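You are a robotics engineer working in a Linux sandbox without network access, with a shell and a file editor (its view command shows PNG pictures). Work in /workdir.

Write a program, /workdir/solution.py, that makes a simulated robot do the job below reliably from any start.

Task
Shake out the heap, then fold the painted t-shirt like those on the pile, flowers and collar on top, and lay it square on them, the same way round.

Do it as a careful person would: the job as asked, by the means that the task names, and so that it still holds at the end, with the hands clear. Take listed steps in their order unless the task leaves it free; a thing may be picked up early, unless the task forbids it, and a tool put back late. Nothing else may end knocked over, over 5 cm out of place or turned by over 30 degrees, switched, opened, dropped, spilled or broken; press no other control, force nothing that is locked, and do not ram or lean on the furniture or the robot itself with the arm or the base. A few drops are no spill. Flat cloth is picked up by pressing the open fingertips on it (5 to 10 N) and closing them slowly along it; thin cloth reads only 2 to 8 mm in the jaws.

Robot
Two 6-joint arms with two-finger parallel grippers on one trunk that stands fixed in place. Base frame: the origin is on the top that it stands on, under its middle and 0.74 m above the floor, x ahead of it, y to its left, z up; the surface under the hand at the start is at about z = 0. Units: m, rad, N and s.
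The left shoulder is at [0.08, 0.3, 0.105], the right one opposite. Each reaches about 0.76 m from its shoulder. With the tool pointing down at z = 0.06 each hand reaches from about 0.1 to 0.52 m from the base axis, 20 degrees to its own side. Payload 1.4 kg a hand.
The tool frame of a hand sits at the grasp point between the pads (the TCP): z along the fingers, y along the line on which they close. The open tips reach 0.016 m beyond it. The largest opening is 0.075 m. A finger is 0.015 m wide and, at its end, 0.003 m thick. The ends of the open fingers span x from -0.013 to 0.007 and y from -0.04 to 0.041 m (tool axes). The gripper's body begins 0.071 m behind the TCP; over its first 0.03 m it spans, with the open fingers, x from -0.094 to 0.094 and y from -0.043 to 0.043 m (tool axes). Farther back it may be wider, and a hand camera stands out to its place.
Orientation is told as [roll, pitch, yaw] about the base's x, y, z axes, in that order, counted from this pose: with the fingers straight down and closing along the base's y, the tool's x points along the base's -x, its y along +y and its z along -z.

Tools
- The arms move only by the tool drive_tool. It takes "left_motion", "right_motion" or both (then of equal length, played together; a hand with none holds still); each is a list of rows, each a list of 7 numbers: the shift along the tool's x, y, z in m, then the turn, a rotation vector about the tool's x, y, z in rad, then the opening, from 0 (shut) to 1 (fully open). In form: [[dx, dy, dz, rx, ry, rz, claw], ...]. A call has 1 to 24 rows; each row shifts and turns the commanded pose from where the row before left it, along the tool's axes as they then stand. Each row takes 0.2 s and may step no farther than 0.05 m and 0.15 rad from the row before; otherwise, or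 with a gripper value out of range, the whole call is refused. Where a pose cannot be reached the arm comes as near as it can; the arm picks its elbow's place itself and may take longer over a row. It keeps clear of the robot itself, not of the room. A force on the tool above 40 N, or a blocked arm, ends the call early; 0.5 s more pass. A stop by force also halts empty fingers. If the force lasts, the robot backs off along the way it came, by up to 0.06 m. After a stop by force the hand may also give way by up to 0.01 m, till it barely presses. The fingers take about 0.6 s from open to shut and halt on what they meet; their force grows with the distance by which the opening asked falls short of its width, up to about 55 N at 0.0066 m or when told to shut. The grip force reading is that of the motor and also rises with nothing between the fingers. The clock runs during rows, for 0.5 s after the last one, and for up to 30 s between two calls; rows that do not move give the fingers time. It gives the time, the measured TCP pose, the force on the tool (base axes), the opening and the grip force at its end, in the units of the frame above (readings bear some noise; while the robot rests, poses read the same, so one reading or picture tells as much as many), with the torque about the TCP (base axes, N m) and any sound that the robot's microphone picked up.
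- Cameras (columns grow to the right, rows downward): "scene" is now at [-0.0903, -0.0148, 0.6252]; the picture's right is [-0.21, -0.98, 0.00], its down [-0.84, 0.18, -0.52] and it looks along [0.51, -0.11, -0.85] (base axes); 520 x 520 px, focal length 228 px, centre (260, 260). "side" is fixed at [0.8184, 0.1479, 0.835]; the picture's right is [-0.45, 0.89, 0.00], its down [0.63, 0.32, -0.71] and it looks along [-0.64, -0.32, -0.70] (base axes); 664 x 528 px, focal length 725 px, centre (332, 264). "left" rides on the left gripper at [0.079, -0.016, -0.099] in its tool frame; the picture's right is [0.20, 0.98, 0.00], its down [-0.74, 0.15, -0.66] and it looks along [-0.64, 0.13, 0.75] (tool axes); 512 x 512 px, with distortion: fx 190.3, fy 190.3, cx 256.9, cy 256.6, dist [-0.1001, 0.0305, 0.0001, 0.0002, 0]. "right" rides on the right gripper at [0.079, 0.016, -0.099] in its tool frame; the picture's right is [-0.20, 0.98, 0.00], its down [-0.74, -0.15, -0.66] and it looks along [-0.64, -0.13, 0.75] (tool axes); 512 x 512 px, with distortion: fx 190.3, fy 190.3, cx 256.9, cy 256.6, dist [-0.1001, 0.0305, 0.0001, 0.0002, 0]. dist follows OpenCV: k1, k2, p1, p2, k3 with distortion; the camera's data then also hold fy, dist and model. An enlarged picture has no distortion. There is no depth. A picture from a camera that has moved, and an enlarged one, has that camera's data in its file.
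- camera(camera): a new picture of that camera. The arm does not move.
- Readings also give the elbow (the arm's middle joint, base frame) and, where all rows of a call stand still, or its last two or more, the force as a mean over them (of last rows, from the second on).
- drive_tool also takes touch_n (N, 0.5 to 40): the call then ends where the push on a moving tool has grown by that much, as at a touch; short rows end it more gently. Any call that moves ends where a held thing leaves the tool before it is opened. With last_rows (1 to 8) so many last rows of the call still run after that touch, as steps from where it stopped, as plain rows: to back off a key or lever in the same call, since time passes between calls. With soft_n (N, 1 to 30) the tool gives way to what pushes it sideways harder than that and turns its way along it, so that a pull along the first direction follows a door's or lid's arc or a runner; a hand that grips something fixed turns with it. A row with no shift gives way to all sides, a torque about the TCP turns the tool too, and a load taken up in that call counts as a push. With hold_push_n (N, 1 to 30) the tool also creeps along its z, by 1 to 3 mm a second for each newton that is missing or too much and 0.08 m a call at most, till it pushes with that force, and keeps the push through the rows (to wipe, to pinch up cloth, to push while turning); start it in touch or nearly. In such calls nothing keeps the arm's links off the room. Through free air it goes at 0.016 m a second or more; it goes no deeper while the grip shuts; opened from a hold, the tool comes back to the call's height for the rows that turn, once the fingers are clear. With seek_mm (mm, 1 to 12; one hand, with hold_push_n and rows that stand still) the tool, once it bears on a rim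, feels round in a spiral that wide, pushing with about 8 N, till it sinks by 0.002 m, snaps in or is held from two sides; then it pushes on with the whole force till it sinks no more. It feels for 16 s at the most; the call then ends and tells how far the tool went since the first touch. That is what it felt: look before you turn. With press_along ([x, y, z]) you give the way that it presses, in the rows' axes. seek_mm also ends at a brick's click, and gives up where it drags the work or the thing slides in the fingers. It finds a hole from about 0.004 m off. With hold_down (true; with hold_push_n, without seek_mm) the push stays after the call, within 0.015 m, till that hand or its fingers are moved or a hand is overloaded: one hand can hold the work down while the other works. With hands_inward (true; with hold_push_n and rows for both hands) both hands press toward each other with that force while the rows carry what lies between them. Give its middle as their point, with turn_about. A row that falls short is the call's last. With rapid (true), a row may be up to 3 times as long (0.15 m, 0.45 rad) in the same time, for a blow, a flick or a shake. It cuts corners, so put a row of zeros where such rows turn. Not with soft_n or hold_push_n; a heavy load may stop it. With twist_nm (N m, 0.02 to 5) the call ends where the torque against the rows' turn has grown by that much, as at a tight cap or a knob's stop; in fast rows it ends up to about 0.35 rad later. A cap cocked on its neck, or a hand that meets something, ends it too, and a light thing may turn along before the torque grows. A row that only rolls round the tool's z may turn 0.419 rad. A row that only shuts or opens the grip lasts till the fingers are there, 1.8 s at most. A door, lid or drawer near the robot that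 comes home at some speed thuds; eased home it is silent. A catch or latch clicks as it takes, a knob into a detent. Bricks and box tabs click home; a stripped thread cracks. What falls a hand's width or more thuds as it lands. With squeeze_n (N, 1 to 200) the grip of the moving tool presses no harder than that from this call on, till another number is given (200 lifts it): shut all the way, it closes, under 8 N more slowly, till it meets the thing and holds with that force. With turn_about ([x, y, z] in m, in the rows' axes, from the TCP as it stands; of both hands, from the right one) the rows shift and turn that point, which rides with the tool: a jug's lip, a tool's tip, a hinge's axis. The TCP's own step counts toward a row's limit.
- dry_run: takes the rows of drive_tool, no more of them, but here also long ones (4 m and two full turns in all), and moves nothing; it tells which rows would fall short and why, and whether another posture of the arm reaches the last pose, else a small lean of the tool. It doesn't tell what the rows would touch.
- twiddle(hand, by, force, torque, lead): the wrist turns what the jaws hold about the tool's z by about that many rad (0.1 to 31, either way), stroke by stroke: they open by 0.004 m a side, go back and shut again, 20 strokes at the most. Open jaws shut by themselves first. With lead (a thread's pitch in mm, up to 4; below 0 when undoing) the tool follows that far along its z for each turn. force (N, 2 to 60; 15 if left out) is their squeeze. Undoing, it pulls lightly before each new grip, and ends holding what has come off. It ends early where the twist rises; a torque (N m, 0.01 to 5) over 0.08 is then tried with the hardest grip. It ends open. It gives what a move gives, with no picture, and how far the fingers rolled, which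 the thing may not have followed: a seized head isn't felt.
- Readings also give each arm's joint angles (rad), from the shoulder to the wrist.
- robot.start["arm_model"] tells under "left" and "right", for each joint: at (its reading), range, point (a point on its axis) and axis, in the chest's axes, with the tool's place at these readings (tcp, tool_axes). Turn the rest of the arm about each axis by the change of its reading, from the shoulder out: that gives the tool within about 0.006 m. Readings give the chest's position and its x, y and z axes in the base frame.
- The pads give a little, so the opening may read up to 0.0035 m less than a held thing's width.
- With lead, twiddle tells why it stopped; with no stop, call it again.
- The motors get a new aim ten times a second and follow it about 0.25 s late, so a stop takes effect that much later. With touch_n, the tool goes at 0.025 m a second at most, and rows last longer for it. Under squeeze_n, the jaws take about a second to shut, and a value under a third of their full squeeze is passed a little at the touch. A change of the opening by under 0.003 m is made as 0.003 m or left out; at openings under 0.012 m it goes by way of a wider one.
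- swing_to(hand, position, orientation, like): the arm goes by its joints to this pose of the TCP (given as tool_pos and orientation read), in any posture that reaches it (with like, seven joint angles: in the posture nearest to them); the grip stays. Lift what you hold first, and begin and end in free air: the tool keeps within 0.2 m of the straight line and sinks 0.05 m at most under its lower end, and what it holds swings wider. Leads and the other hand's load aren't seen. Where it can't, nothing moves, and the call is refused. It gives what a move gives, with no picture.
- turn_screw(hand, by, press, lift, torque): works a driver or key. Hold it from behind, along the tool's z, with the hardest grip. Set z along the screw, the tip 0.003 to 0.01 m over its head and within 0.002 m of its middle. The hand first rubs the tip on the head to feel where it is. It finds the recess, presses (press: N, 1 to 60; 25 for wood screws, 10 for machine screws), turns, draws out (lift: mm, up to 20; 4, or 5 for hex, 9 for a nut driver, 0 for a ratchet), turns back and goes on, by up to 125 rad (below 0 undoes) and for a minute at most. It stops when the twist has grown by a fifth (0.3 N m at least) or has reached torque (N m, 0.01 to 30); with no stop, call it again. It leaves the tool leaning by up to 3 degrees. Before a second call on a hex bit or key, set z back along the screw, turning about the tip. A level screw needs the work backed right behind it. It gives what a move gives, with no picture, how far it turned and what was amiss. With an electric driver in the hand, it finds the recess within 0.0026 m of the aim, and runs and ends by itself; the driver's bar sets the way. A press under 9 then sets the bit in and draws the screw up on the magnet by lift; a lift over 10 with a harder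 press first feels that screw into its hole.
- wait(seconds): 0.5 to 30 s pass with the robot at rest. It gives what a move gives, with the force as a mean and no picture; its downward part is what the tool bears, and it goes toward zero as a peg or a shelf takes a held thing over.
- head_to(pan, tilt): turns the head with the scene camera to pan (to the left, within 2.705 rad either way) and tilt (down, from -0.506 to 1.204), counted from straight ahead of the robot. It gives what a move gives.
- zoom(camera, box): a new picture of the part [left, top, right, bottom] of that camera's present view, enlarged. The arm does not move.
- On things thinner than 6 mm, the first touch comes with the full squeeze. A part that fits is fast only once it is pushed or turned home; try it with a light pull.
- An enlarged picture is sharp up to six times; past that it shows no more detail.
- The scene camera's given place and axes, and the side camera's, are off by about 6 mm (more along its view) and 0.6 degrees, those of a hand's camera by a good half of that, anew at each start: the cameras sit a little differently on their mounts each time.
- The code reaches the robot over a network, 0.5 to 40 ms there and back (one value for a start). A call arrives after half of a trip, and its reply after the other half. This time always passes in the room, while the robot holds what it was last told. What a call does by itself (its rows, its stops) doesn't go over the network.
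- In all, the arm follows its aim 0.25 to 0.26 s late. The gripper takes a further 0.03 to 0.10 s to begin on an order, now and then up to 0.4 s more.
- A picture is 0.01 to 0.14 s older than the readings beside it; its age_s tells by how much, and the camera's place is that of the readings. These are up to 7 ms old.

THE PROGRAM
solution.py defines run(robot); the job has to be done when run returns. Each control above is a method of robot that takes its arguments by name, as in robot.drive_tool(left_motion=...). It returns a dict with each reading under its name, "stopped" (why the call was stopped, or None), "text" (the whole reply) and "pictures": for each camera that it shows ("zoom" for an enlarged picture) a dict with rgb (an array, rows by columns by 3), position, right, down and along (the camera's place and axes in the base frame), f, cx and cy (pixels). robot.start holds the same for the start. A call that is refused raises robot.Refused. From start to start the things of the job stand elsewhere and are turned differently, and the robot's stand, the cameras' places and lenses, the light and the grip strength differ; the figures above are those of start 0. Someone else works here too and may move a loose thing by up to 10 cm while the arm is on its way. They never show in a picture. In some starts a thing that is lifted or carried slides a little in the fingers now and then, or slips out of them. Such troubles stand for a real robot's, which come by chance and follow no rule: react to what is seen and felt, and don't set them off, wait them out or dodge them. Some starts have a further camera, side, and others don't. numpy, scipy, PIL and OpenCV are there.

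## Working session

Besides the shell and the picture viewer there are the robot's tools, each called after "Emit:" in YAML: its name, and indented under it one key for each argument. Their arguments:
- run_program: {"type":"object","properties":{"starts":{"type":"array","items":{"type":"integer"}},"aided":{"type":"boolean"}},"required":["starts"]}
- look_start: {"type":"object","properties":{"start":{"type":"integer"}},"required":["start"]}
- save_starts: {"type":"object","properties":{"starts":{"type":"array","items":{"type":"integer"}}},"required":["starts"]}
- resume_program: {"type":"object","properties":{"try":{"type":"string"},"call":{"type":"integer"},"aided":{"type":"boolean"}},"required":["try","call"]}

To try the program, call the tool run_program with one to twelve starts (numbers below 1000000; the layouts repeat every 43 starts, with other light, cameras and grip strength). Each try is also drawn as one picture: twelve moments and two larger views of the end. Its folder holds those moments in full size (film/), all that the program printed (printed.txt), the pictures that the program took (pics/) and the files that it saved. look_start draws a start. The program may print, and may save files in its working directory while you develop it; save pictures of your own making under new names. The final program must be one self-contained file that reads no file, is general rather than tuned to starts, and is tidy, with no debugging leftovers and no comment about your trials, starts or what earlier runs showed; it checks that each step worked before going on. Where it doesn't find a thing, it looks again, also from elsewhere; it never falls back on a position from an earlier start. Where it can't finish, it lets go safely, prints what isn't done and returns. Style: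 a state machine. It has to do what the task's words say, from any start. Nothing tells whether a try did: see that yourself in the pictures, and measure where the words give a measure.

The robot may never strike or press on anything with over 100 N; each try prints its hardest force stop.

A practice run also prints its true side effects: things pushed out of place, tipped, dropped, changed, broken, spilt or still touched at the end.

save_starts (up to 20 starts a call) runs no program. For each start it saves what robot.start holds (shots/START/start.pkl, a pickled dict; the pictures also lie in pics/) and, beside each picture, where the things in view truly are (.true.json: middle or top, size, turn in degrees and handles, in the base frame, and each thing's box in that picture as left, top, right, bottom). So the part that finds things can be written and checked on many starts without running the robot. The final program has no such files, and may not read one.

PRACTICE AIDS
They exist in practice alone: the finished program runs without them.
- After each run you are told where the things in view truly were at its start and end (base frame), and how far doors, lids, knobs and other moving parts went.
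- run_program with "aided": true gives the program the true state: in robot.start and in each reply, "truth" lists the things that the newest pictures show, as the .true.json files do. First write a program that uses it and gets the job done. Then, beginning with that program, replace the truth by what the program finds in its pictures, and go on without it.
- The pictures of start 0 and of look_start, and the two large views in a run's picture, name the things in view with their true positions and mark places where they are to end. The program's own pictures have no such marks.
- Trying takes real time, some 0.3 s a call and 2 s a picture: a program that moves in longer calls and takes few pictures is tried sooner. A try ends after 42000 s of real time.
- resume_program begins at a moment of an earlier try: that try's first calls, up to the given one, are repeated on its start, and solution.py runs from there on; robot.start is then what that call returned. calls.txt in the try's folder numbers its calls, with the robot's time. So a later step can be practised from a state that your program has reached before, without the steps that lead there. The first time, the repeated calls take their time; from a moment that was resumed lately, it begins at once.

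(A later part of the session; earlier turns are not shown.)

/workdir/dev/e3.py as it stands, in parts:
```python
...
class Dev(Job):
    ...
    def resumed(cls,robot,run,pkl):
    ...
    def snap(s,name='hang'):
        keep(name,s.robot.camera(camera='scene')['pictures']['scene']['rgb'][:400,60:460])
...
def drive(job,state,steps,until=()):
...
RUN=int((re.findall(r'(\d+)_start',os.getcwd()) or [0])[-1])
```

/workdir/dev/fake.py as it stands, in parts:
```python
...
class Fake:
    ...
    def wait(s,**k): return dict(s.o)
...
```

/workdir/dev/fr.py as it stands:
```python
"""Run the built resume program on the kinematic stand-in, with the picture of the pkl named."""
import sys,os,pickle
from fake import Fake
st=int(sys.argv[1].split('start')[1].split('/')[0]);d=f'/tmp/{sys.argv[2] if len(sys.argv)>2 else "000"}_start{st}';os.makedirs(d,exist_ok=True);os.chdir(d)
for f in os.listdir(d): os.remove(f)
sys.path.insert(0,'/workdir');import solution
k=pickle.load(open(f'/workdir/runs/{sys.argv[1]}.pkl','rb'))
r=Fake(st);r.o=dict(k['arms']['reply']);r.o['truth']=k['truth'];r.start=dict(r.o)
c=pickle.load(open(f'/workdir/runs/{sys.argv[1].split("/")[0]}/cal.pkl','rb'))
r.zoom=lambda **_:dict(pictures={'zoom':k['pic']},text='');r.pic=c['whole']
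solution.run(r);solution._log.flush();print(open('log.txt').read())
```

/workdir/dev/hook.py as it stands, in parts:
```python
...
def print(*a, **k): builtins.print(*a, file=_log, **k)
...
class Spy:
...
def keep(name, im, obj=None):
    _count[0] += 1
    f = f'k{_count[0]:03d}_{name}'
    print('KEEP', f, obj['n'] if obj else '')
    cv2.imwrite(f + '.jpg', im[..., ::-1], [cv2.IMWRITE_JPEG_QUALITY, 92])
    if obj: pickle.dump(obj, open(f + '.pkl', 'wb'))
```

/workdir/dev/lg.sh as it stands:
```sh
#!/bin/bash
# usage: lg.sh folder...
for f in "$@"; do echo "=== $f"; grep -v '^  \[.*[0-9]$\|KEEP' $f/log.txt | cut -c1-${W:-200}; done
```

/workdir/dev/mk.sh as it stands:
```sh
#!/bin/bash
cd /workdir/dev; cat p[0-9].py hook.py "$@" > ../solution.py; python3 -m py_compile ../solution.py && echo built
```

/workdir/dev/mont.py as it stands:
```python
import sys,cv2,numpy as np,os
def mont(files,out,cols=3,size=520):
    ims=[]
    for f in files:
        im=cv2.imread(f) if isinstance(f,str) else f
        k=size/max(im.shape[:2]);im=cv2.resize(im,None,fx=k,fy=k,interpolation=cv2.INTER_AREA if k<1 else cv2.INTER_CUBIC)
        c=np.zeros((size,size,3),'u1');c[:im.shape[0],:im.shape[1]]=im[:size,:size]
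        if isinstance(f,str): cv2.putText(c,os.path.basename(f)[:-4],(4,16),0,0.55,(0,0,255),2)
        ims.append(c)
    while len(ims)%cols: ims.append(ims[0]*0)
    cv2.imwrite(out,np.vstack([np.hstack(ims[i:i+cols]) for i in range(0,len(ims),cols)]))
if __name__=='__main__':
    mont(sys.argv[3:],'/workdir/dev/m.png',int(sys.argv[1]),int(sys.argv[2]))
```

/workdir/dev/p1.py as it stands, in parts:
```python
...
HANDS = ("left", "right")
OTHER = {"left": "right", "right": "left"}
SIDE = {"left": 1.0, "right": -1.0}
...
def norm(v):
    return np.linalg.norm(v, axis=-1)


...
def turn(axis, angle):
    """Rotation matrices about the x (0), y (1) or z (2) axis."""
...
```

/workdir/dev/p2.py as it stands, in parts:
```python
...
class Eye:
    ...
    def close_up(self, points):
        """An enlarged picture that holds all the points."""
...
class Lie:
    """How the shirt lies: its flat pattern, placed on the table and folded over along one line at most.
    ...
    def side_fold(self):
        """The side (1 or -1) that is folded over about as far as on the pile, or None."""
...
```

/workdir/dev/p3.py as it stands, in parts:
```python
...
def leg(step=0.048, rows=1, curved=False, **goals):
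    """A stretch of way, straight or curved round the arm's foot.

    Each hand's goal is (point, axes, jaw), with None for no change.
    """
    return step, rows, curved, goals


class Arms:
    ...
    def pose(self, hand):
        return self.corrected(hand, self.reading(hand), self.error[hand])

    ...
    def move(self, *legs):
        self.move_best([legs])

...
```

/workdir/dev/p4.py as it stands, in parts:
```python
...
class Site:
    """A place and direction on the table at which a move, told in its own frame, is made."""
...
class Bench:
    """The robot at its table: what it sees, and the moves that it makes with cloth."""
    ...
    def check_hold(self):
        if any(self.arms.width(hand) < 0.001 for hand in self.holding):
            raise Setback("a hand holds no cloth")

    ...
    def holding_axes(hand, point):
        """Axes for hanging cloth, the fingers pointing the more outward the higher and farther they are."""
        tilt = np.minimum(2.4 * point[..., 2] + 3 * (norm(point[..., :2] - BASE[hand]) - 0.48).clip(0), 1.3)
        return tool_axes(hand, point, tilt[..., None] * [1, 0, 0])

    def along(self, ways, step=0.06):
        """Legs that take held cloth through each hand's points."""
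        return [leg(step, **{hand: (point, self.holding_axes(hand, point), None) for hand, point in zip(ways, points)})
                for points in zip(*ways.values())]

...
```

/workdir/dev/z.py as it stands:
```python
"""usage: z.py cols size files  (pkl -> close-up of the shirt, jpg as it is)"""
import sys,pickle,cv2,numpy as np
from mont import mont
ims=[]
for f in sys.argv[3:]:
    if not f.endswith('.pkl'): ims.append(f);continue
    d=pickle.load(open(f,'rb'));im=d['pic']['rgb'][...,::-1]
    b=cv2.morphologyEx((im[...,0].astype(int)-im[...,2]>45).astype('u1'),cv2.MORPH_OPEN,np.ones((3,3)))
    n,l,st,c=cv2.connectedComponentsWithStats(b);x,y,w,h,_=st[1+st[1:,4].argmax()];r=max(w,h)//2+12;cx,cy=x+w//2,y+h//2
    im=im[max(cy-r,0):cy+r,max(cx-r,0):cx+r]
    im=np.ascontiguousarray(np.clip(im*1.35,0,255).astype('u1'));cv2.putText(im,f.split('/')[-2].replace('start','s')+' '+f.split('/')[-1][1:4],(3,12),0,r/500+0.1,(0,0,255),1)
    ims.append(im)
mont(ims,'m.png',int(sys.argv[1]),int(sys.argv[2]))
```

```bash
cd /workdir/dev; cp p5.py old_p5c.txt; cp p4.py old_p4c.txt; cat > r.py <<'EOF'
CAMS=()
# (shoulder x, hem x, z, step)
V={55:dict(path=[(0.24,0.2,0.48,0),(0.39,0.27,0.42,.06),(0.17,0.13,0.31,.06),(0.015,0.01,0.175,.06),(-0.12,-0.125,0.035,.06)],shake=2),
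   56:dict(path=[(0.10,0.10,0.47,0),(0.21,0.2,0.47,.14),(0.32,0.29,0.45,.14),(0.29,0.27,0.36,.14),(0.19,0.18,0.28,.14),(0.08,0.075,0.2,.14),(-0.03,-0.035,0.11,.14),(-0.12,-0.125,0.035,.06)],shake=0)}
V=V.get(RUN,V[55])
class X(Dev):
    def plan_spread(s,hem_hand):
        top=-SIDE[hem_hand];P=np.array(V['path']+[(-0.08,-0.085,0.05,0),(-0.04,-0.045,0.02,0)]);n=len(P)-2
        dy=np.sqrt(0.372**2-(P[:,0]-P[:,1])**2)
        ways={hem_hand:np.c_[P[:,1],(0.172-dy)*top,P[:,2]],OTHER[hem_hand]:np.c_[P[:,0],0.172*top+0*dy,P[:,2]]}
        site=Site(np.array(SITE[:2]),np.radians(SITE[2]));ways=site.ways(ways)
        return {h:w[:n] for h,w in ways.items()},{h:w[n-1:] for h,w in ways.items()}
    def shake(s,ways,*a):
        if V['shake']: Bench.shake(s,{h:np.array([w[0],w[-1]]) for h,w in ways.items()},V['shake'])
        s.snap()
    def draw(s,ways,step=0.06):
        if step!=0.06: return super().draw(ways,step)
        legs=s.along({h:w[1:] for h,w in ways.items()})
        s.arms.move(*[(p[3],*l[1:]) for p,l in zip(V['path'][1:],legs)]);s.check_hold()
    def judge(s):
        o=super().judge();print('WOULD',o.__name__,s.lie.side_fold());return s.spread
SITE=(0.27,-0.06,15)
def run(robot):
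    job=X.resumed(Spy(robot),'054_start0','k011_judge')
    drive(job,job.judge,9,('rehang',))
EOF
./mk.sh e3.py r.py; for r in 055 056; do python3 fr.py 054_start0/k011_judge $r | cut -c1-160| head -24; done
```

```text
built
STATE judge call 132 t 0 wall 2
TRUTH [[0.159, -0.287, 0.006], [0.424, -0.245, 0.003], [0.467, 0.056, 0.003], [0.134, 0.037, 0.001]] [0.227, 0.129, 0.002] 0.87 0.029
LOOK judge 3.8 area 0.131 pile [ 0.59 -0.31] 146
KEEP k001_judge 133
WOULD spread None
STATE spread call 133 t 0 wall 2
PINCH {'left': (array([0.359, 0.107]), array([ 0.  , -0.  ,  0.97])), 'right': (array([ 0.427, -0.237]), array([0.15, 0.14, 0.74]))}
  [134 drive_tool wall 0 dt 2.1 t 2.1] L [0.3574, 0.1049, 0.0704] F[-1.2, -0.4, -1.5] w 0.04 R [0.4264, -0.2285, 0.0698] F[-3.5, 0.9, -2.6] w 0.04
  [lag [ 1. -0. -0.] [ 4. -4.  2.] tip [0.358 0.107 0.055] [ 0.423 -0.233  0.053] 0
  [135 drive_tool wall 0 dt 1.7 t 3.8] L [0.3536, 0.1038, 0.016] F[-1.2, -0.4, -1.5] w 0.04 R [0.4203, -0.2342, 0.016] F[-3.5, 0.9, -2.6] w 0.04
  [lag [  1.  -0. -18.] [  5.  -4. -18.] tip [0.354 0.106 0.001] [ 0.416 -0.239 -0.001] 0
  [136 drive_tool wall 0 dt 2.3 t 6.1] L [0.3531, 0.1038, 0.016] F[-1.2, -0.4, -1.5] w 0.003 R [0.4191, -0.2344, 0.016] F[-3.5, 0.9, -2.6] w 0.003
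  [lag [  1.  -0. -20.] [  5.  -4. -19.] tip [0.353 0.106 0.001] [ 0.415 -0.239 -0.001] 0
  [137 drive_tool wall 0 dt 1.1 t 7.2] L [0.3584, 0.1047, 0.0404] F[-1.2, -0.4, -1.5] w 0.003 R [0.4308, -0.2323, 0.0397] F[-3.5, 0.9, -2.6] w 0.003
  [lag [ 1. -0. -0.] [ 5. -4.  2.] tip [0.359 0.107 0.025] [ 0.427 -0.237  0.023] 0
  [138 drive_tool wall 0 dt 3.3 t 10.5] L [0.4411, 0.1732, 0.487] F[-1.2, -0.4, -1.5] w 0.003 R [0.4988, -0.1949, 0.4851] F[-3.5, 0.9, -2.6] w 0.003
  [lag [ 1.  0. -0.] [ 2. -5.  3.] tip [0.456 0.168 0.48 ] [ 0.512 -0.195  0.477] 0
  [139 drive_tool wall 0 dt 1.7 t 12.2] L [0.4411, 0.1732, 0.487] F[-1.2, -0.4, -1.5] w 0.003 R [0.4988, -0.1949, 0.4851] F[-3.5, 0.9, -2.6] w 0.003
  [lag [ 1.  0. -0.] [ 2. -5.  3.] tip [0.456 0.168 0.48 ] [ 0.512 -0.195  0.477] 0
KEEP k002_hang 
  [142 drive_tool wall 0 dt 3.7 t 15.9] L [0.1069, 0.0745, 0.0505] F[-1.2, -0.4, -1.5] w 0.003 R [0.2068, -0.2763, 0.0489] F[-3.5, 0.9, -2.6] w 0.003
  [lag [ 1. -1.  0.] [ 4. -3.  1.] tip [0.108 0.076 0.035] [ 0.197 -0.283  0.034] 0
  [143 drive_tool wall 0 dt 1.5 t 17.4] L [0.1065, 0.076, 0.0834] F[-1.2, -0.4, -1.5] w 0.03 R [0.2123, -0.2757, 0.0811] F[-3.5, 0.9, -2.6] w 0.03
  [lag [ 1. -1.  0.] [ 4. -3.  1.] tip [0.108 0.078 0.068] [ 0.202 -0.282  0.067] 0
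STATE judge call 132 t 0 wall 2
TRUTH [[0.159, -0.287, 0.006], [0.424, -0.245, 0.003], [0.467, 0.056, 0.003], [0.134, 0.037, 0.001]] [0.227, 0.129, 0.002] 0.87 0.029
LOOK judge 3.8 area 0.131 pile [ 0.59 -0.31] 146
KEEP k001_judge 133
WOULD spread None
STATE spread call 133 t 0 wall 2
PINCH {'left': (array([0.359, 0.107]), array([ 0.  , -0.  ,  0.97])), 'right': (array([ 0.427, -0.237]), array([0.15, 0.14, 0.74]))}
  [134 drive_tool wall 0 dt 2.1 t 2.1] L [0.3574, 0.1049, 0.0704] F[-1.2, -0.4, -1.5] w 0.04 R [0.4264, -0.2285, 0.0698] F[-3.5, 0.9, -2.6] w 0.04
  [lag [ 1. -0. -0.] [ 4. -4.  2.] tip [0.358 0.107 0.055] [ 0.423 -0.233  0.053] 0
  [135 drive_tool wall 0 dt 1.7 t 3.8] L [0.3536, 0.1038, 0.016] F[-1.2, -0.4, -1.5] w 0.04 R [0.4203, -0.2342, 0.016] F[-3.5, 0.9, -2.6] w 0.04
  [lag [  1.  -0. -18.] [  5.  -4. -18.] tip [0.354 0.106 0.001] [ 0.416 -0.239 -0.001] 0
  [136 drive_tool wall 0 dt 2.3 t 6.1] L [0.3531, 0.1038, 0.016] F[-1.2, -0.4, -1.5] w 0.003 R [0.4191, -0.2344, 0.016] F[-3.5, 0.9, -2.6] w 0.003
  [lag [  1.  -0. -20.] [  5.  -4. -19.] tip [0.353 0.106 0.001] [ 0.415 -0.239 -0.001] 0
  [137 drive_tool wall 0 dt 1.1 t 7.2] L [0.3584, 0.1047, 0.0404] F[-1.2, -0.4, -1.5] w 0.003 R [0.4308, -0.2323, 0.0397] F[-3.5, 0.9, -2.6] w 0.003
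  [lag [ 1. -0. -0.] [ 5. -4.  2.] tip [0.359 0.107 0.025] [ 0.427 -0.237  0.023] 0
  [138 drive_tool wall 0 dt 3.3 t 10.5] L [0.308, 0.1394, 0.479] F[-1.2, -0.4, -1.5] w 0.003 R [0.404, -0.2219, 0.478] F[-3.5, 0.9, -2.6] w 0.003
  [lag [ 2. -0. -0.] [ 2. -4.  2.] tip [0.32  0.132 0.47 ] [ 0.416 -0.223  0.468] 0
KEEP k002_hang 
  [141 drive_tool wall 0 dt 2.7 t 13.2] L [0.1069, 0.0745, 0.0505] F[-1.2, -0.4, -1.5] w 0.003 R [0.2068, -0.2763, 0.0489] F[-3.5, 0.9, -2.6] w 0.003
  [lag [ 1. -1.  0.] [ 4. -3.  1.] tip [0.108 0.076 0.035] [ 0.197 -0.283  0.034] 0
  [142 drive_tool wall 0 dt 1.5 t 14.7] L [0.1065, 0.076, 0.0834] F[-1.2, -0.4, -1.5] w 0.03 R [0.2123, -0.2757, 0.0811] F[-3.5, 0.9, -2.6] w 0.03
  [lag [ 1. -1.  0.] [ 4. -3.  1.] tip [0.108 0.078 0.068] [ 0.202 -0.282  0.067] 0
STATE judge call 142 t 14.7 wall 3
  [143 drive_tool wall 0 dt 1.7 t 16.4] L [0.3166, 0.2998, 0.1758] F[-1.2, -0.4, -1.5] w 0.03 R [0.3727, -0.4254, 0.1755] F[-3.5, 0.9, -2.6] w 0.03
```

Emit:
resume_program:
  try: "054_start0"
  call: 131
  aided: true

```text
start 0: the program ran to its end; ended at 281 s after 52 calls; force stops 0; side effects: none; picture: runs/055_start0/film.png
truly, at the start (base frame, m): painted t-shirt middle [0.298, -0.049, 0.028], its own corners (two of the hem, then the upper outer ends) [[0.298, 0.017, 0.002], [0.222, -0.035, 0.002], [0.205, -0.071, 0.001], [0.365, 0.016, 0.001]], the middle of its top edge [0.305, -0.15, 0.002], 20% lying open; folded blue t-shirt middle [0.589, -0.306, 0.031], turned 146.0 degrees; folded blue t-shirt middle [0.591, -0.314, 0.01], turned 143.0 degrees
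truly, at the end (base frame, m): painted t-shirt middle [0.259, -0.043, 0.009], its own corners (two of the hem, then the upper outer ends) [[0.22, -0.282, 0.005], [0.418, -0.219, 0.003], [0.341, 0.074, 0.001], [0.212, 0.029, 0.017]], the middle of its top edge [0.188, 0.117, 0.002], 76% lying open; folded blue t-shirt middle [0.589, -0.306, 0.031], turned 146.0 degrees; folded blue t-shirt middle [0.591, -0.314, 0.01], turned 143.0 degrees
```

Emit:
resume_program:
  try: "054_start0"
  call: 131
  aided: true

```text
start 0: the program ran to its end; ended at 268 s after 47 calls; force stops 0; side effects: none; picture: runs/056_start0/film.png
truly, at the start (base frame, m): painted t-shirt middle [0.298, -0.049, 0.028], its own corners (two of the hem, then the upper outer ends) [[0.298, 0.017, 0.002], [0.222, -0.035, 0.002], [0.205, -0.071, 0.001], [0.365, 0.016, 0.001]], the middle of its top edge [0.305, -0.15, 0.002], 20% lying open; folded blue t-shirt middle [0.589, -0.306, 0.031], turned 146.0 degrees; folded blue t-shirt middle [0.591, -0.314, 0.01], turned 143.0 degrees
truly, at the end (base frame, m): painted t-shirt middle [0.271, -0.044, 0.007], its own corners (two of the hem, then the upper outer ends) [[0.225, -0.28, 0.004], [0.421, -0.231, 0.002], [0.438, 0.056, 0.001], [0.229, 0.054, 0.018]], the middle of its top edge [0.2, 0.12, 0.002], 80% lying open; folded blue t-shirt middle [0.589, -0.306, 0.031], turned 146.0 degrees; folded blue t-shirt middle [0.591, -0.314, 0.01], turned 143.0 degrees
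```

```bash
cd /workdir/dev; for r in 055 056; do W=150 ./lg.sh ../runs/${r}_start0 | grep  'LOOK\|WOULD\|fault\|SETB'; grep 'wall' ../runs/${r}_start0/log.txt | tail -1; done; fs=(); for r in 055 056; do for f in $(ls ../runs/${r}_start0/k*.jpg | tail -n +2); do p=${f%.jpg}.pkl; if [ -f $p ]; then fs+=($p); else fs+=($f); fi; done; done; python3 z.py 4 400 "${fs[@]}"
```

```text
LOOK judge 3.8 area 0.131 pile [ 0.59 -0.31] 146
WOULD spread None
LOOK judge 3.4 area 0.095 pile [ 0.59 -0.31] 146
WOULD spread None
LOOK judge 4.8 area 0.107 pile [ 0.59 -0.31] 146
WOULD spread None
LOOK judge 5.7 area 0.095 pile [ 0.59 -0.31] 146
WOULD spread None
LOOK judge 7.1 area 0.116 pile [ 0.59 -0.31] 146
WOULD spread None
  [183 drive_tool wall 1 dt 1.7 t 280.7] L [0.3133, 0.2968, 0.1721] F[-0.5, 0.4, -1.8] w 0.0298 R [0.3755, -0.4262, 0.1758] F[-4.4, 1.5, -1.7] w 0.0294
LOOK judge 3.8 area 0.131 pile [ 0.59 -0.31] 146
WOULD spread None
LOOK judge 2.4 area 0.107 pile [ 0.59 -0.31] 146
WOULD fold_side -1.0
LOOK judge 5.0 area 0.124 pile [ 0.59 -0.31] 146
WOULD spread None
LOOK judge 5.6 area 0.099 pile [ 0.59 -0.31] 146
WOULD spread None
LOOK judge 6.5 area 0.122 pile [ 0.59 -0.31] 146
WOULD spread None
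  [178 drive_tool wall 2 dt 1.7 t 267.7] L [0.3161, 0.3008, 0.1766] F[-2.7, -0.4, -2.4] w 0.0294 R [0.3755, -0.4256, 0.1776] F[-3.5, 1.7, -3.9] w 0.0301
```

View /workdir/dev/m.png

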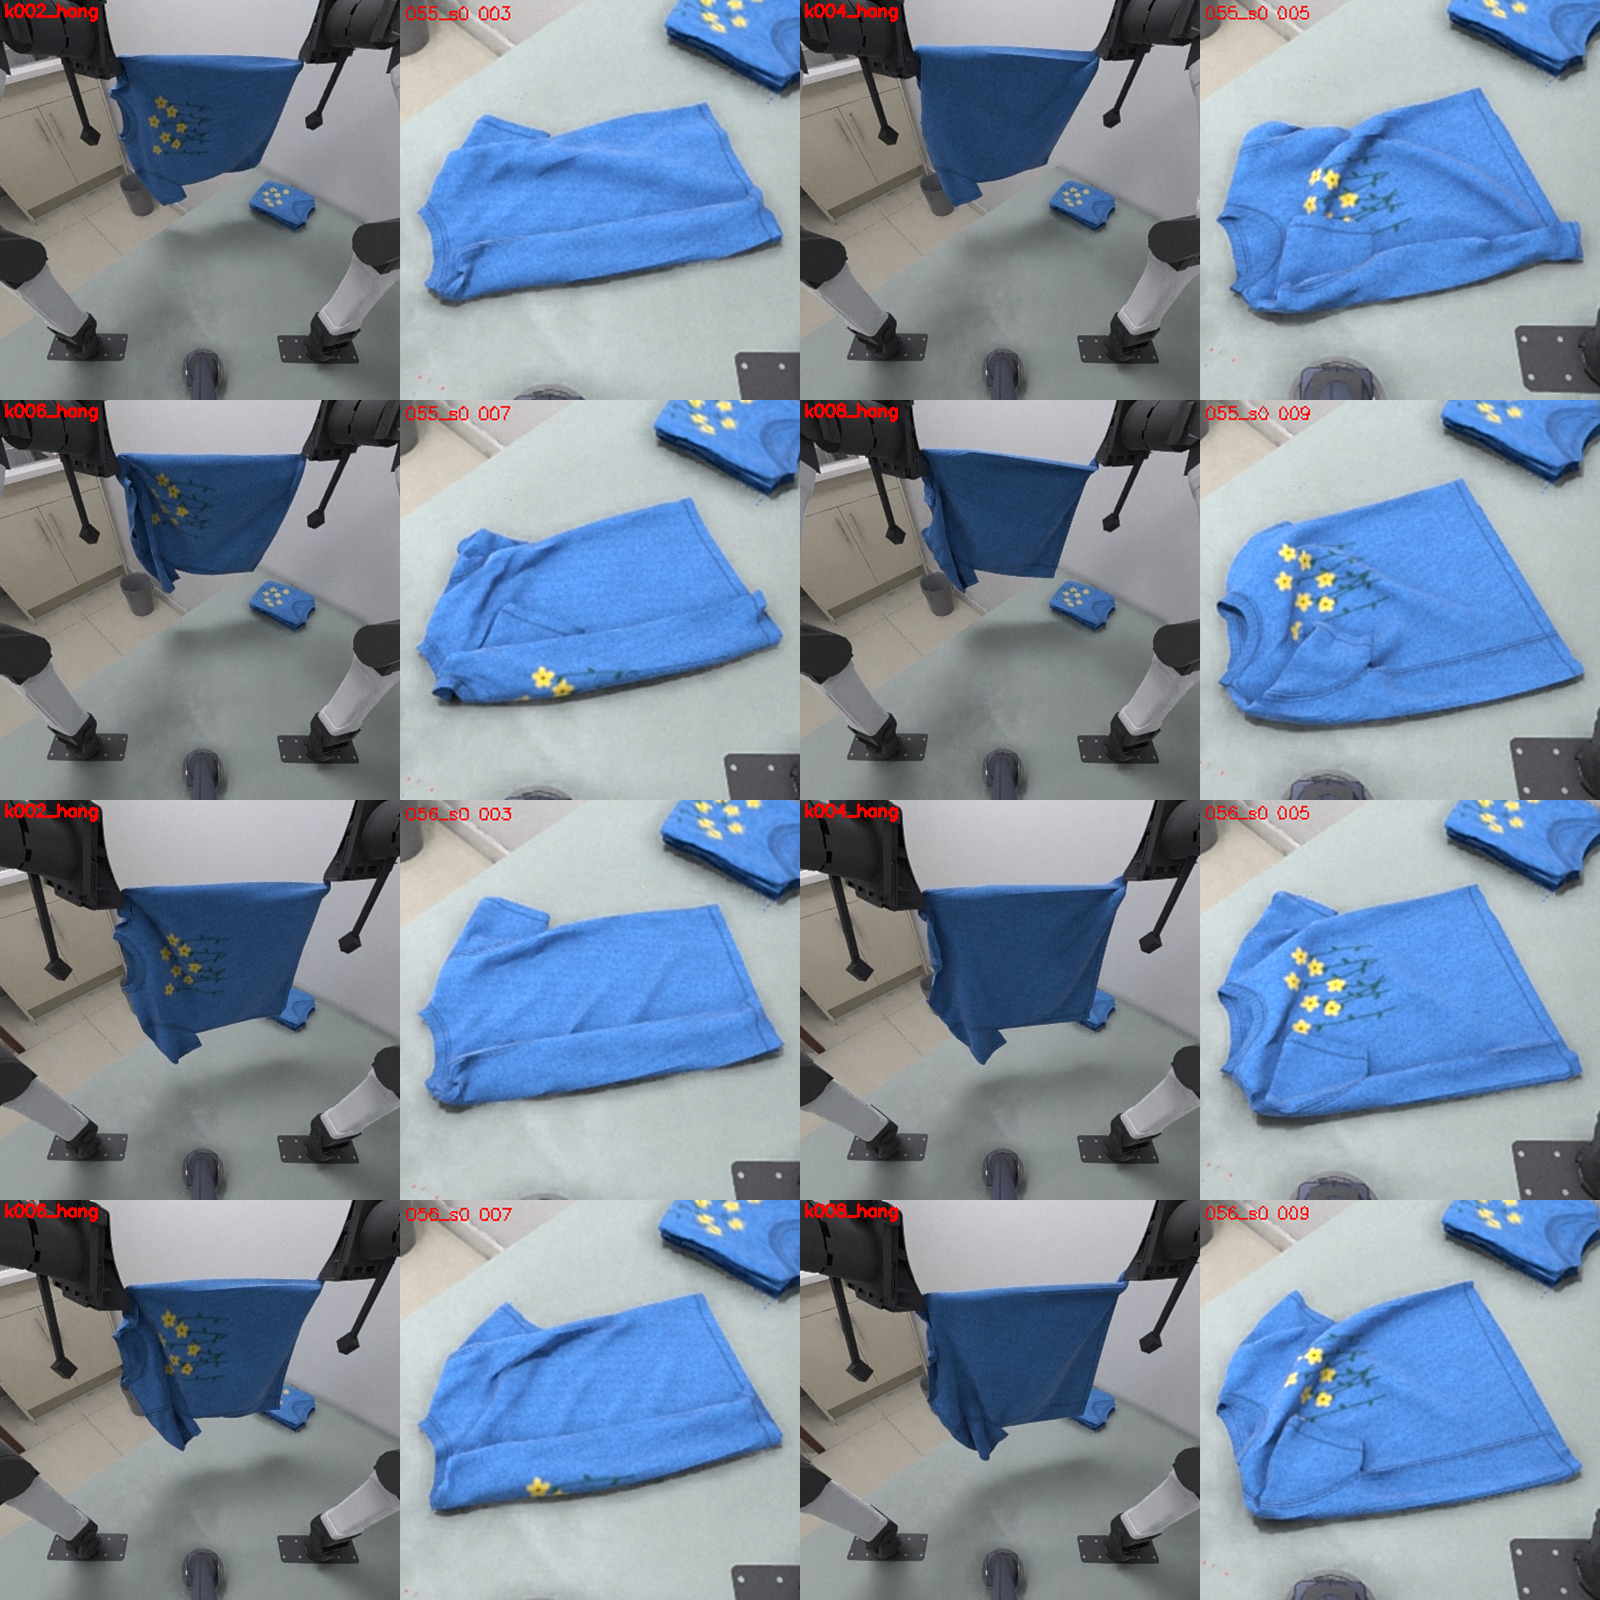

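```bash
cd /workdir/dev; R=../runs/054_start; python3 z.py 3 480 ${R}3/k016_judge.pkl ${R}3/k017_hang.jpg ${R}3/k018_judge.pkl ${R}12/k011_judge.pkl ${R}12/k012_hang.jpg ${R}12/k013_judge.pkl ${R}7/k014_judge.pkl ${R}7/k015_hang.jpg ${R}7/k016_judge.pkl ${R}16/k020_judge.pkl ${R}16/k021_hang.jpg ${R}16/k022_judge.pkl; for x in "3 159" "12 130" "7 160" "16 198"; do set -- $x; grep -B4 -A9 "STATE spread call $2" ${R}$1/log.txt | grep 'TRUTH\|PINCH\|drive' | cut -c1-200 | sed -n '1,2p;5p'; done
```

```text
TRUTH [[0.357, -0.319, 0.002], [0.404, -0.027, 0.014], [0.092, 0.085, 0.003], [0.536, -0.02, 0.005]] [0.326, 0.134, 0.002] 0.66 0.032
PINCH {'left': (array([0.455, 0.042]), array([ 0.  , -0.  ,  1.74])), 'right': (array([ 0.36 , -0.296]), array([-0.09,  0.19, -1.15]))}
  [162 drive_tool wall 30 dt 2.5 t 264.5] L [0.4543, 0.0369, 0.0201] F[2.9, -2.3, 10.4] w 0.0029 R [0.3539, -0.2896, 0.0177] F[0.8, 1.3, 11.3] w 0.0029
TRUTH [[0.092, 0.136, 0.038], [0.311, 0.018, 0.002], [0.36, -0.294, 0.01], [0.38, 0.172, 0.009]] [0.446, -0.076, 0.002] 0.6 0.043
PINCH {'left': (array([0.126, 0.138]), array([ 0.  , -0.  , -0.34])), 'right': (array([0.419, 0.07 ]), array([0.31, 0.07, 0.22]))}
  [133 drive_tool wall 59 dt 2.4 t 220.1] L [0.1181, 0.1279, 0.0178] F[-0.4, -1.5, 13.1] w 0.0054 R [0.4177, 0.0646, 0.0194] F[-0.5, 0.0, 9.5] w 0.0044
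TRUTH [[0.179, 0.286, 0.002], [0.385, 0.092, 0.002], [0.205, -0.196, 0.013], [0.447, 0.145, 0.009]] [0.346, -0.094, 0.002] 0.52 0.043
PINCH {'left': (array([0.195, 0.278]), array([-0.2 ,  0.07, -0.34])), 'right': (array([0.409, 0.04 ]), array([0.16, 0.13, 0.67]))}
  [163 drive_tool wall 49 dt 2.3 t 250.2] L [0.2099, 0.2674, 0.0191] F[1.4, -0.5, 16.5] w 0.0022 R [0.4047, 0.0536, 0.0226] F[-0.1, 0.6, 10.6] w 0.0027
TRUTH [[0.337, 0.122, 0.026], [0.098, -0.02, 0.013], [0.251, -0.325, 0.035], [0.574, -0.053, 0.002]] [0.426, -0.262, 0.002] 0.84 0.035
PINCH {'left': (array([ 0.11 , -0.029]), array([ 0.01,  0.21, -1.6 ])), 'right': (array([ 0.325, -0.306]), array([ 0., -0.,  1.]))}
  [201 drive_tool wall 18 dt 2.3 t 322.1] L [0.1123, -0.03, 0.0228] F[0.7, 1.3, 12.4] w 0.0019 R [0.3202, -0.3102, 0.0159] F[-0.9, -0.6, 11.7] w 0.0057
```

View /workdir/dev/m.png

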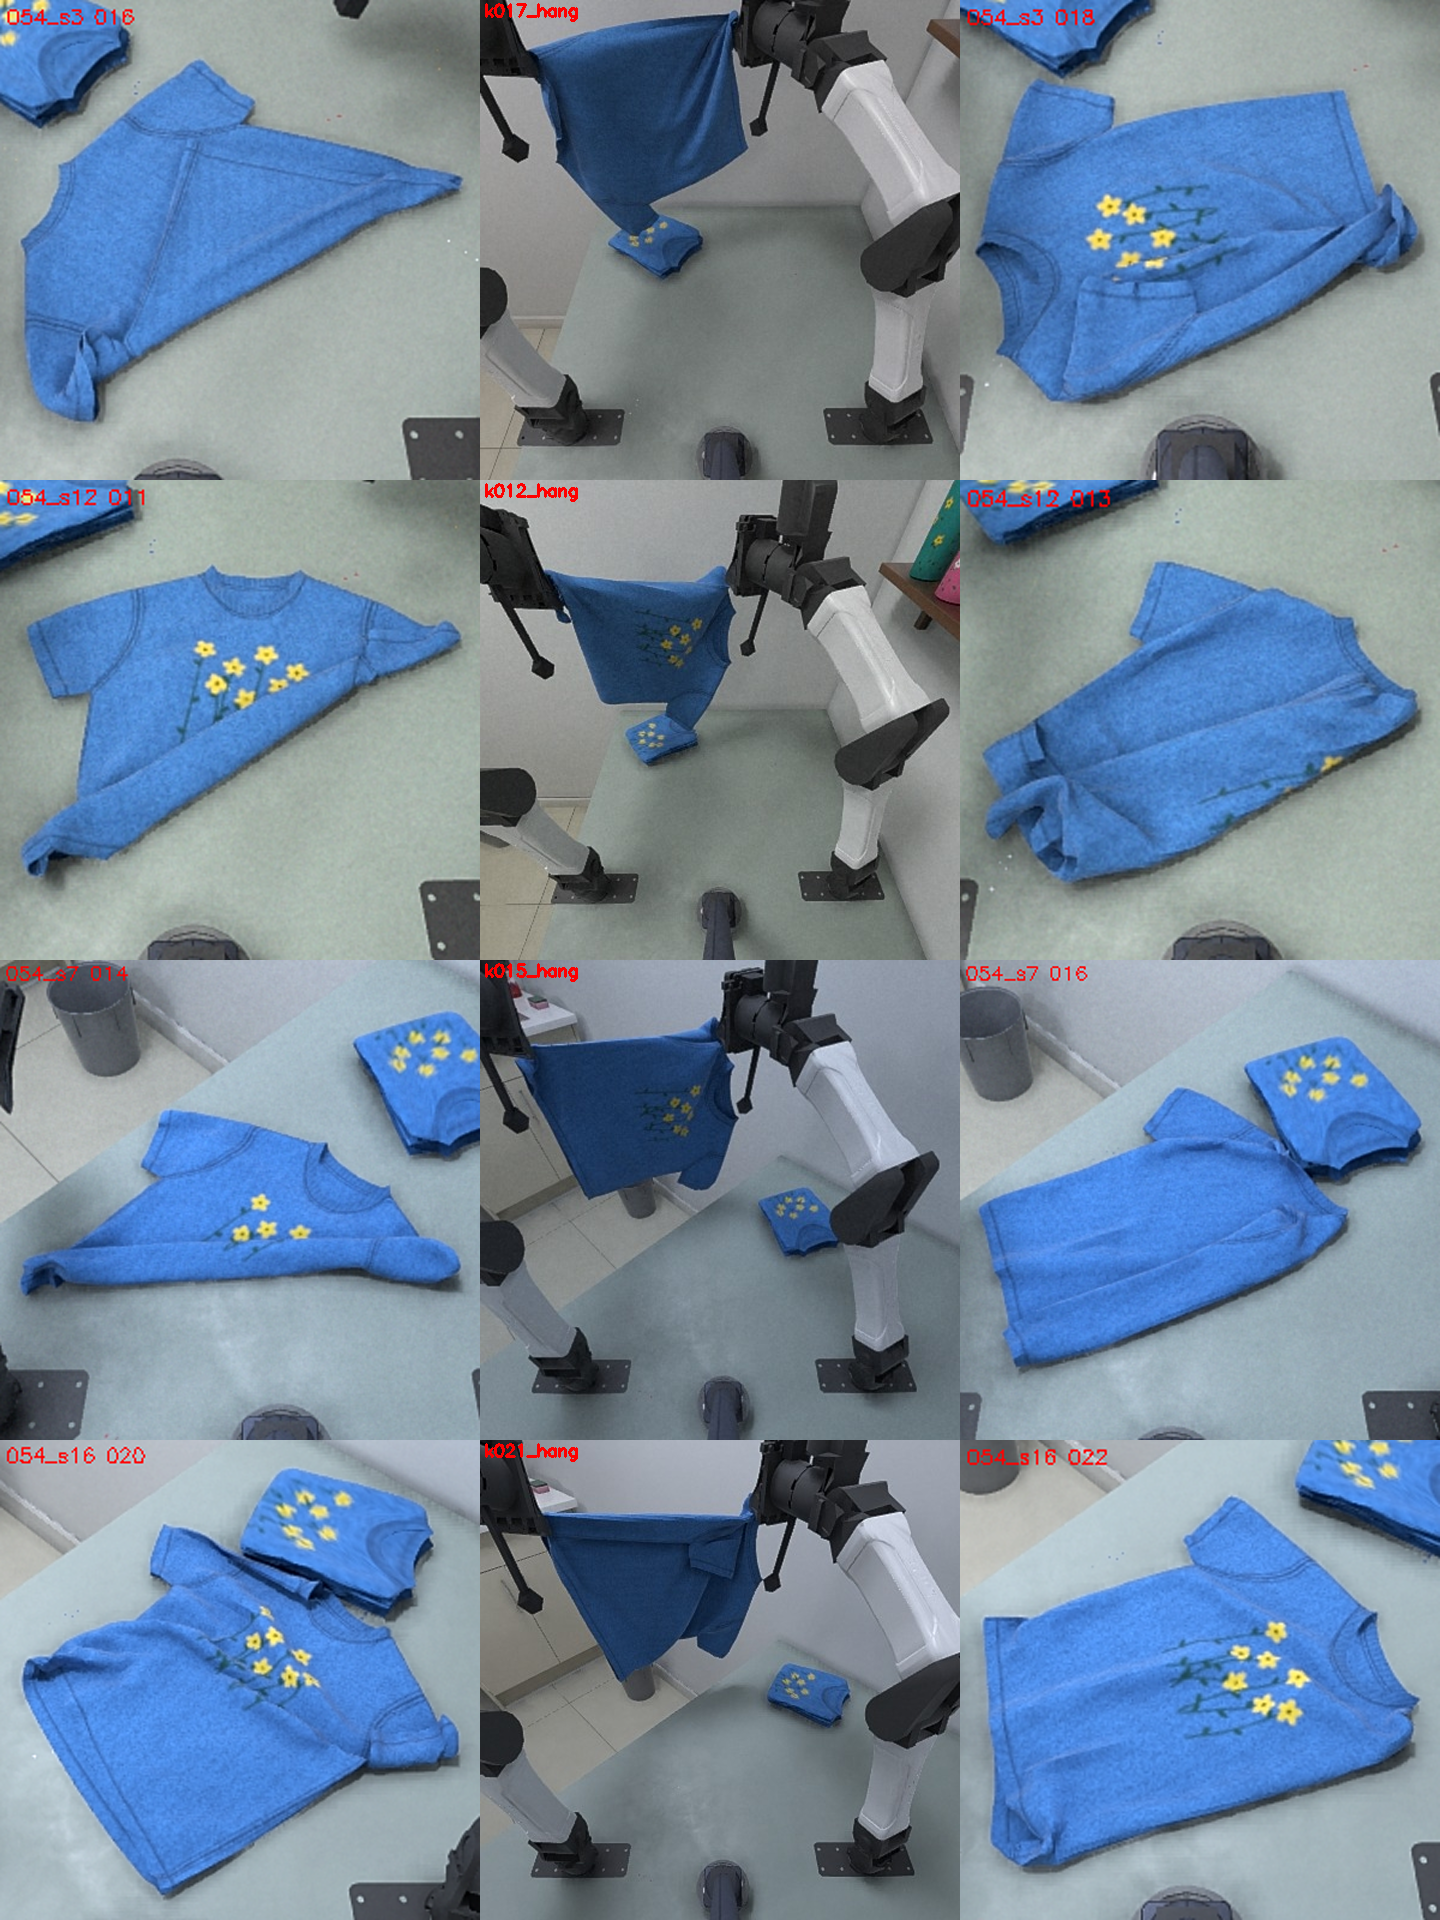

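```bash
cd /workdir/dev; cat > r.py <<'EOF'
CAMS=()
class X(Dev):
    def spread(s):
        lie=s.lie
        if RUN==58: Lie.SPOTS=dict(Lie.SPOTS,shoulder=(0.112,-0.02))
        return super().spread()
    def plan_spread(s,hem_hand):
        s.hh=hem_hand
        return s.W(0.372),None
    def W(s,span,dz=0):
        top=-SIDE[s.hh];P=np.array([(0.27,0.48),(0.1,0.3),(-0.1,0.1)])
        ways={s.hh:np.c_[P[:,0],np.full(3,(0.172-span)*top),P[:,1]],OTHER[s.hh]:np.c_[P[:,0],np.full(3,0.172*top),P[:,1]+dz]}
        return Site(np.array(SITE[:2]),np.radians(SITE[2])).ways(ways)
    def shake(s,ways,*a):
        for span,dz,roll in ((.372,0,0),(.35,0,0),(.39,0,0),(.41,0,0),(.38,-.04,0),(.38,.04,0),(.38,0,1),(.38,0,-1)):
            w=s.W(span,dz);g={}
            for h in HANDS:
                p=w[h][0];g[h]=(p,s.holding_axes(h,p)@turn(2,roll*(h!=s.hh)),None)
            s.arms.move(leg(0.06,**g));s.robot.wait(seconds=0.6)
            print('HANG',span,dz,roll,'measured',norm(s.arms.pose('left')[0]-s.arms.pose('right')[0]).round(3))
            im=s.eye.close_up([w[h][0]+[0,0.05*SIDE[h],z] for h in HANDS for z in(0.04,-0.46)])['rgb']
            im=np.clip(im*1.5,0,255).astype('u1');cv2.putText(im,f'{span} {dz} {roll}',(200,500),0,0.8,(255,0,0),2);keep('hang',im)
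        raise ValueError
SITE=(0.27,-0.06,15)
def run(robot):
    job=X.resumed(Spy(robot),'054_start0','k011_judge')
    drive(job,job.judge,2,('rehang',))
EOF
./mk.sh e3.py r.py; python3 fr.py 054_start0/k011_judge 058 | cut -c1-160| grep -v '^  \[' | tail -22
```

```text
built
KEEP k006_hang 
HANG 0.38 0.04 0 measured 0.377
KEEP k007_hang 
HANG 0.38 0 1 measured 0.375
KEEP k008_hang 
HANG 0.38 0 -1 measured 0.375
KEEP k009_hang 
Traceback (most recent call last):
  File "/workdir/solution.py", line 1738, in drive
    try: state=state()
               ~~~~~^^
  File "/workdir/solution.py", line 1751, in spread
    return super().spread()
           ~~~~~~~~~~~~~~^^
  File "/workdir/solution.py", line 1519, in spread
    self.shake(ways)
    ~~~~~~~~~~^^^^^^
  File "/workdir/solution.py", line 1768, in shake
    raise ValueError
ValueError
```

Emit:
resume_program:
  try: "054_start0"
  call: 131
  aided: true

```text
start 0: the program ran to its end; ended at 224 s after 30 calls; force stops 0; side effects: painted tee is still touched; picture: runs/057_start0/film.png
truly, at the start (base frame, m): painted t-shirt middle [0.298, -0.049, 0.028], its own corners (two of the hem, then the upper outer ends) [[0.298, 0.017, 0.002], [0.222, -0.035, 0.002], [0.205, -0.071, 0.001], [0.365, 0.016, 0.001]], the middle of its top edge [0.305, -0.15, 0.002], 20% lying open; folded blue t-shirt middle [0.589, -0.306, 0.031], turned 146.0 degrees; folded blue t-shirt middle [0.591, -0.314, 0.01], turned 143.0 degrees
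truly, at the end (base frame, m): painted t-shirt middle [0.52, 0.035, 0.336], its own corners (two of the hem, then the upper outer ends) [[0.578, -0.164, 0.19], [0.582, -0.178, 0.47], [0.539, 0.152, 0.396], [0.442, 0.124, 0.134]], the middle of its top edge [0.461, 0.189, 0.369], 16% lying open
```

Emit:
resume_program:
  try: "054_start0"
  call: 131
  aided: true

```text
start 0: the program ran to its end; ended at 225 s after 30 calls; force stops 0; side effects: painted tee is still touched; picture: runs/058_start0/film.png
truly, at the start (base frame, m): painted t-shirt middle [0.298, -0.049, 0.028], its own corners (two of the hem, then the upper outer ends) [[0.298, 0.017, 0.002], [0.222, -0.035, 0.002], [0.205, -0.071, 0.001], [0.365, 0.016, 0.001]], the middle of its top edge [0.305, -0.15, 0.002], 20% lying open; folded blue t-shirt middle [0.589, -0.306, 0.031], turned 146.0 degrees; folded blue t-shirt middle [0.591, -0.314, 0.01], turned 143.0 degrees
truly, at the end (base frame, m): painted t-shirt middle [0.523, 0.041, 0.358], its own corners (two of the hem, then the upper outer ends) [[0.582, -0.133, 0.199], [0.583, -0.178, 0.471], [0.558, 0.135, 0.379], [0.458, 0.15, 0.186]], the middle of its top edge [0.519, 0.167, 0.395], 18% lying open
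```

```bash
cd /workdir/dev; grep -h 'HANG\|PINCH' ../runs/05[78]_start0/log.txt; python3 z.py 4 420 ../runs/05[78]_start0/k*hang.jpg
```

```text
PINCH {'left': (array([0.359, 0.107]), array([ 0.  , -0.  ,  0.98])), 'right': (array([ 0.427, -0.237]), array([0.15, 0.14, 0.74]))}
HANG 0.372 0 0 measured 0.362
HANG 0.35 0 0 measured 0.346
HANG 0.39 0 0 measured 0.372
HANG 0.41 0 0 measured 0.382
HANG 0.38 -0.04 0 measured 0.37
HANG 0.38 0.04 0 measured 0.368
HANG 0.38 0 1 measured 0.372
HANG 0.38 0 -1 measured 0.364
PINCH {'left': (array([0.329, 0.117]), array([ 0.  , -0.  ,  0.95])), 'right': (array([ 0.427, -0.237]), array([0.15, 0.14, 0.74]))}
HANG 0.372 0 0 measured 0.363
HANG 0.35 0 0 measured 0.346
HANG 0.39 0 0 measured 0.374
HANG 0.41 0 0 measured 0.383
HANG 0.38 -0.04 0 measured 0.37
HANG 0.38 0.04 0 measured 0.367
HANG 0.38 0 1 measured 0.374
HANG 0.38 0 -1 measured 0.364
```

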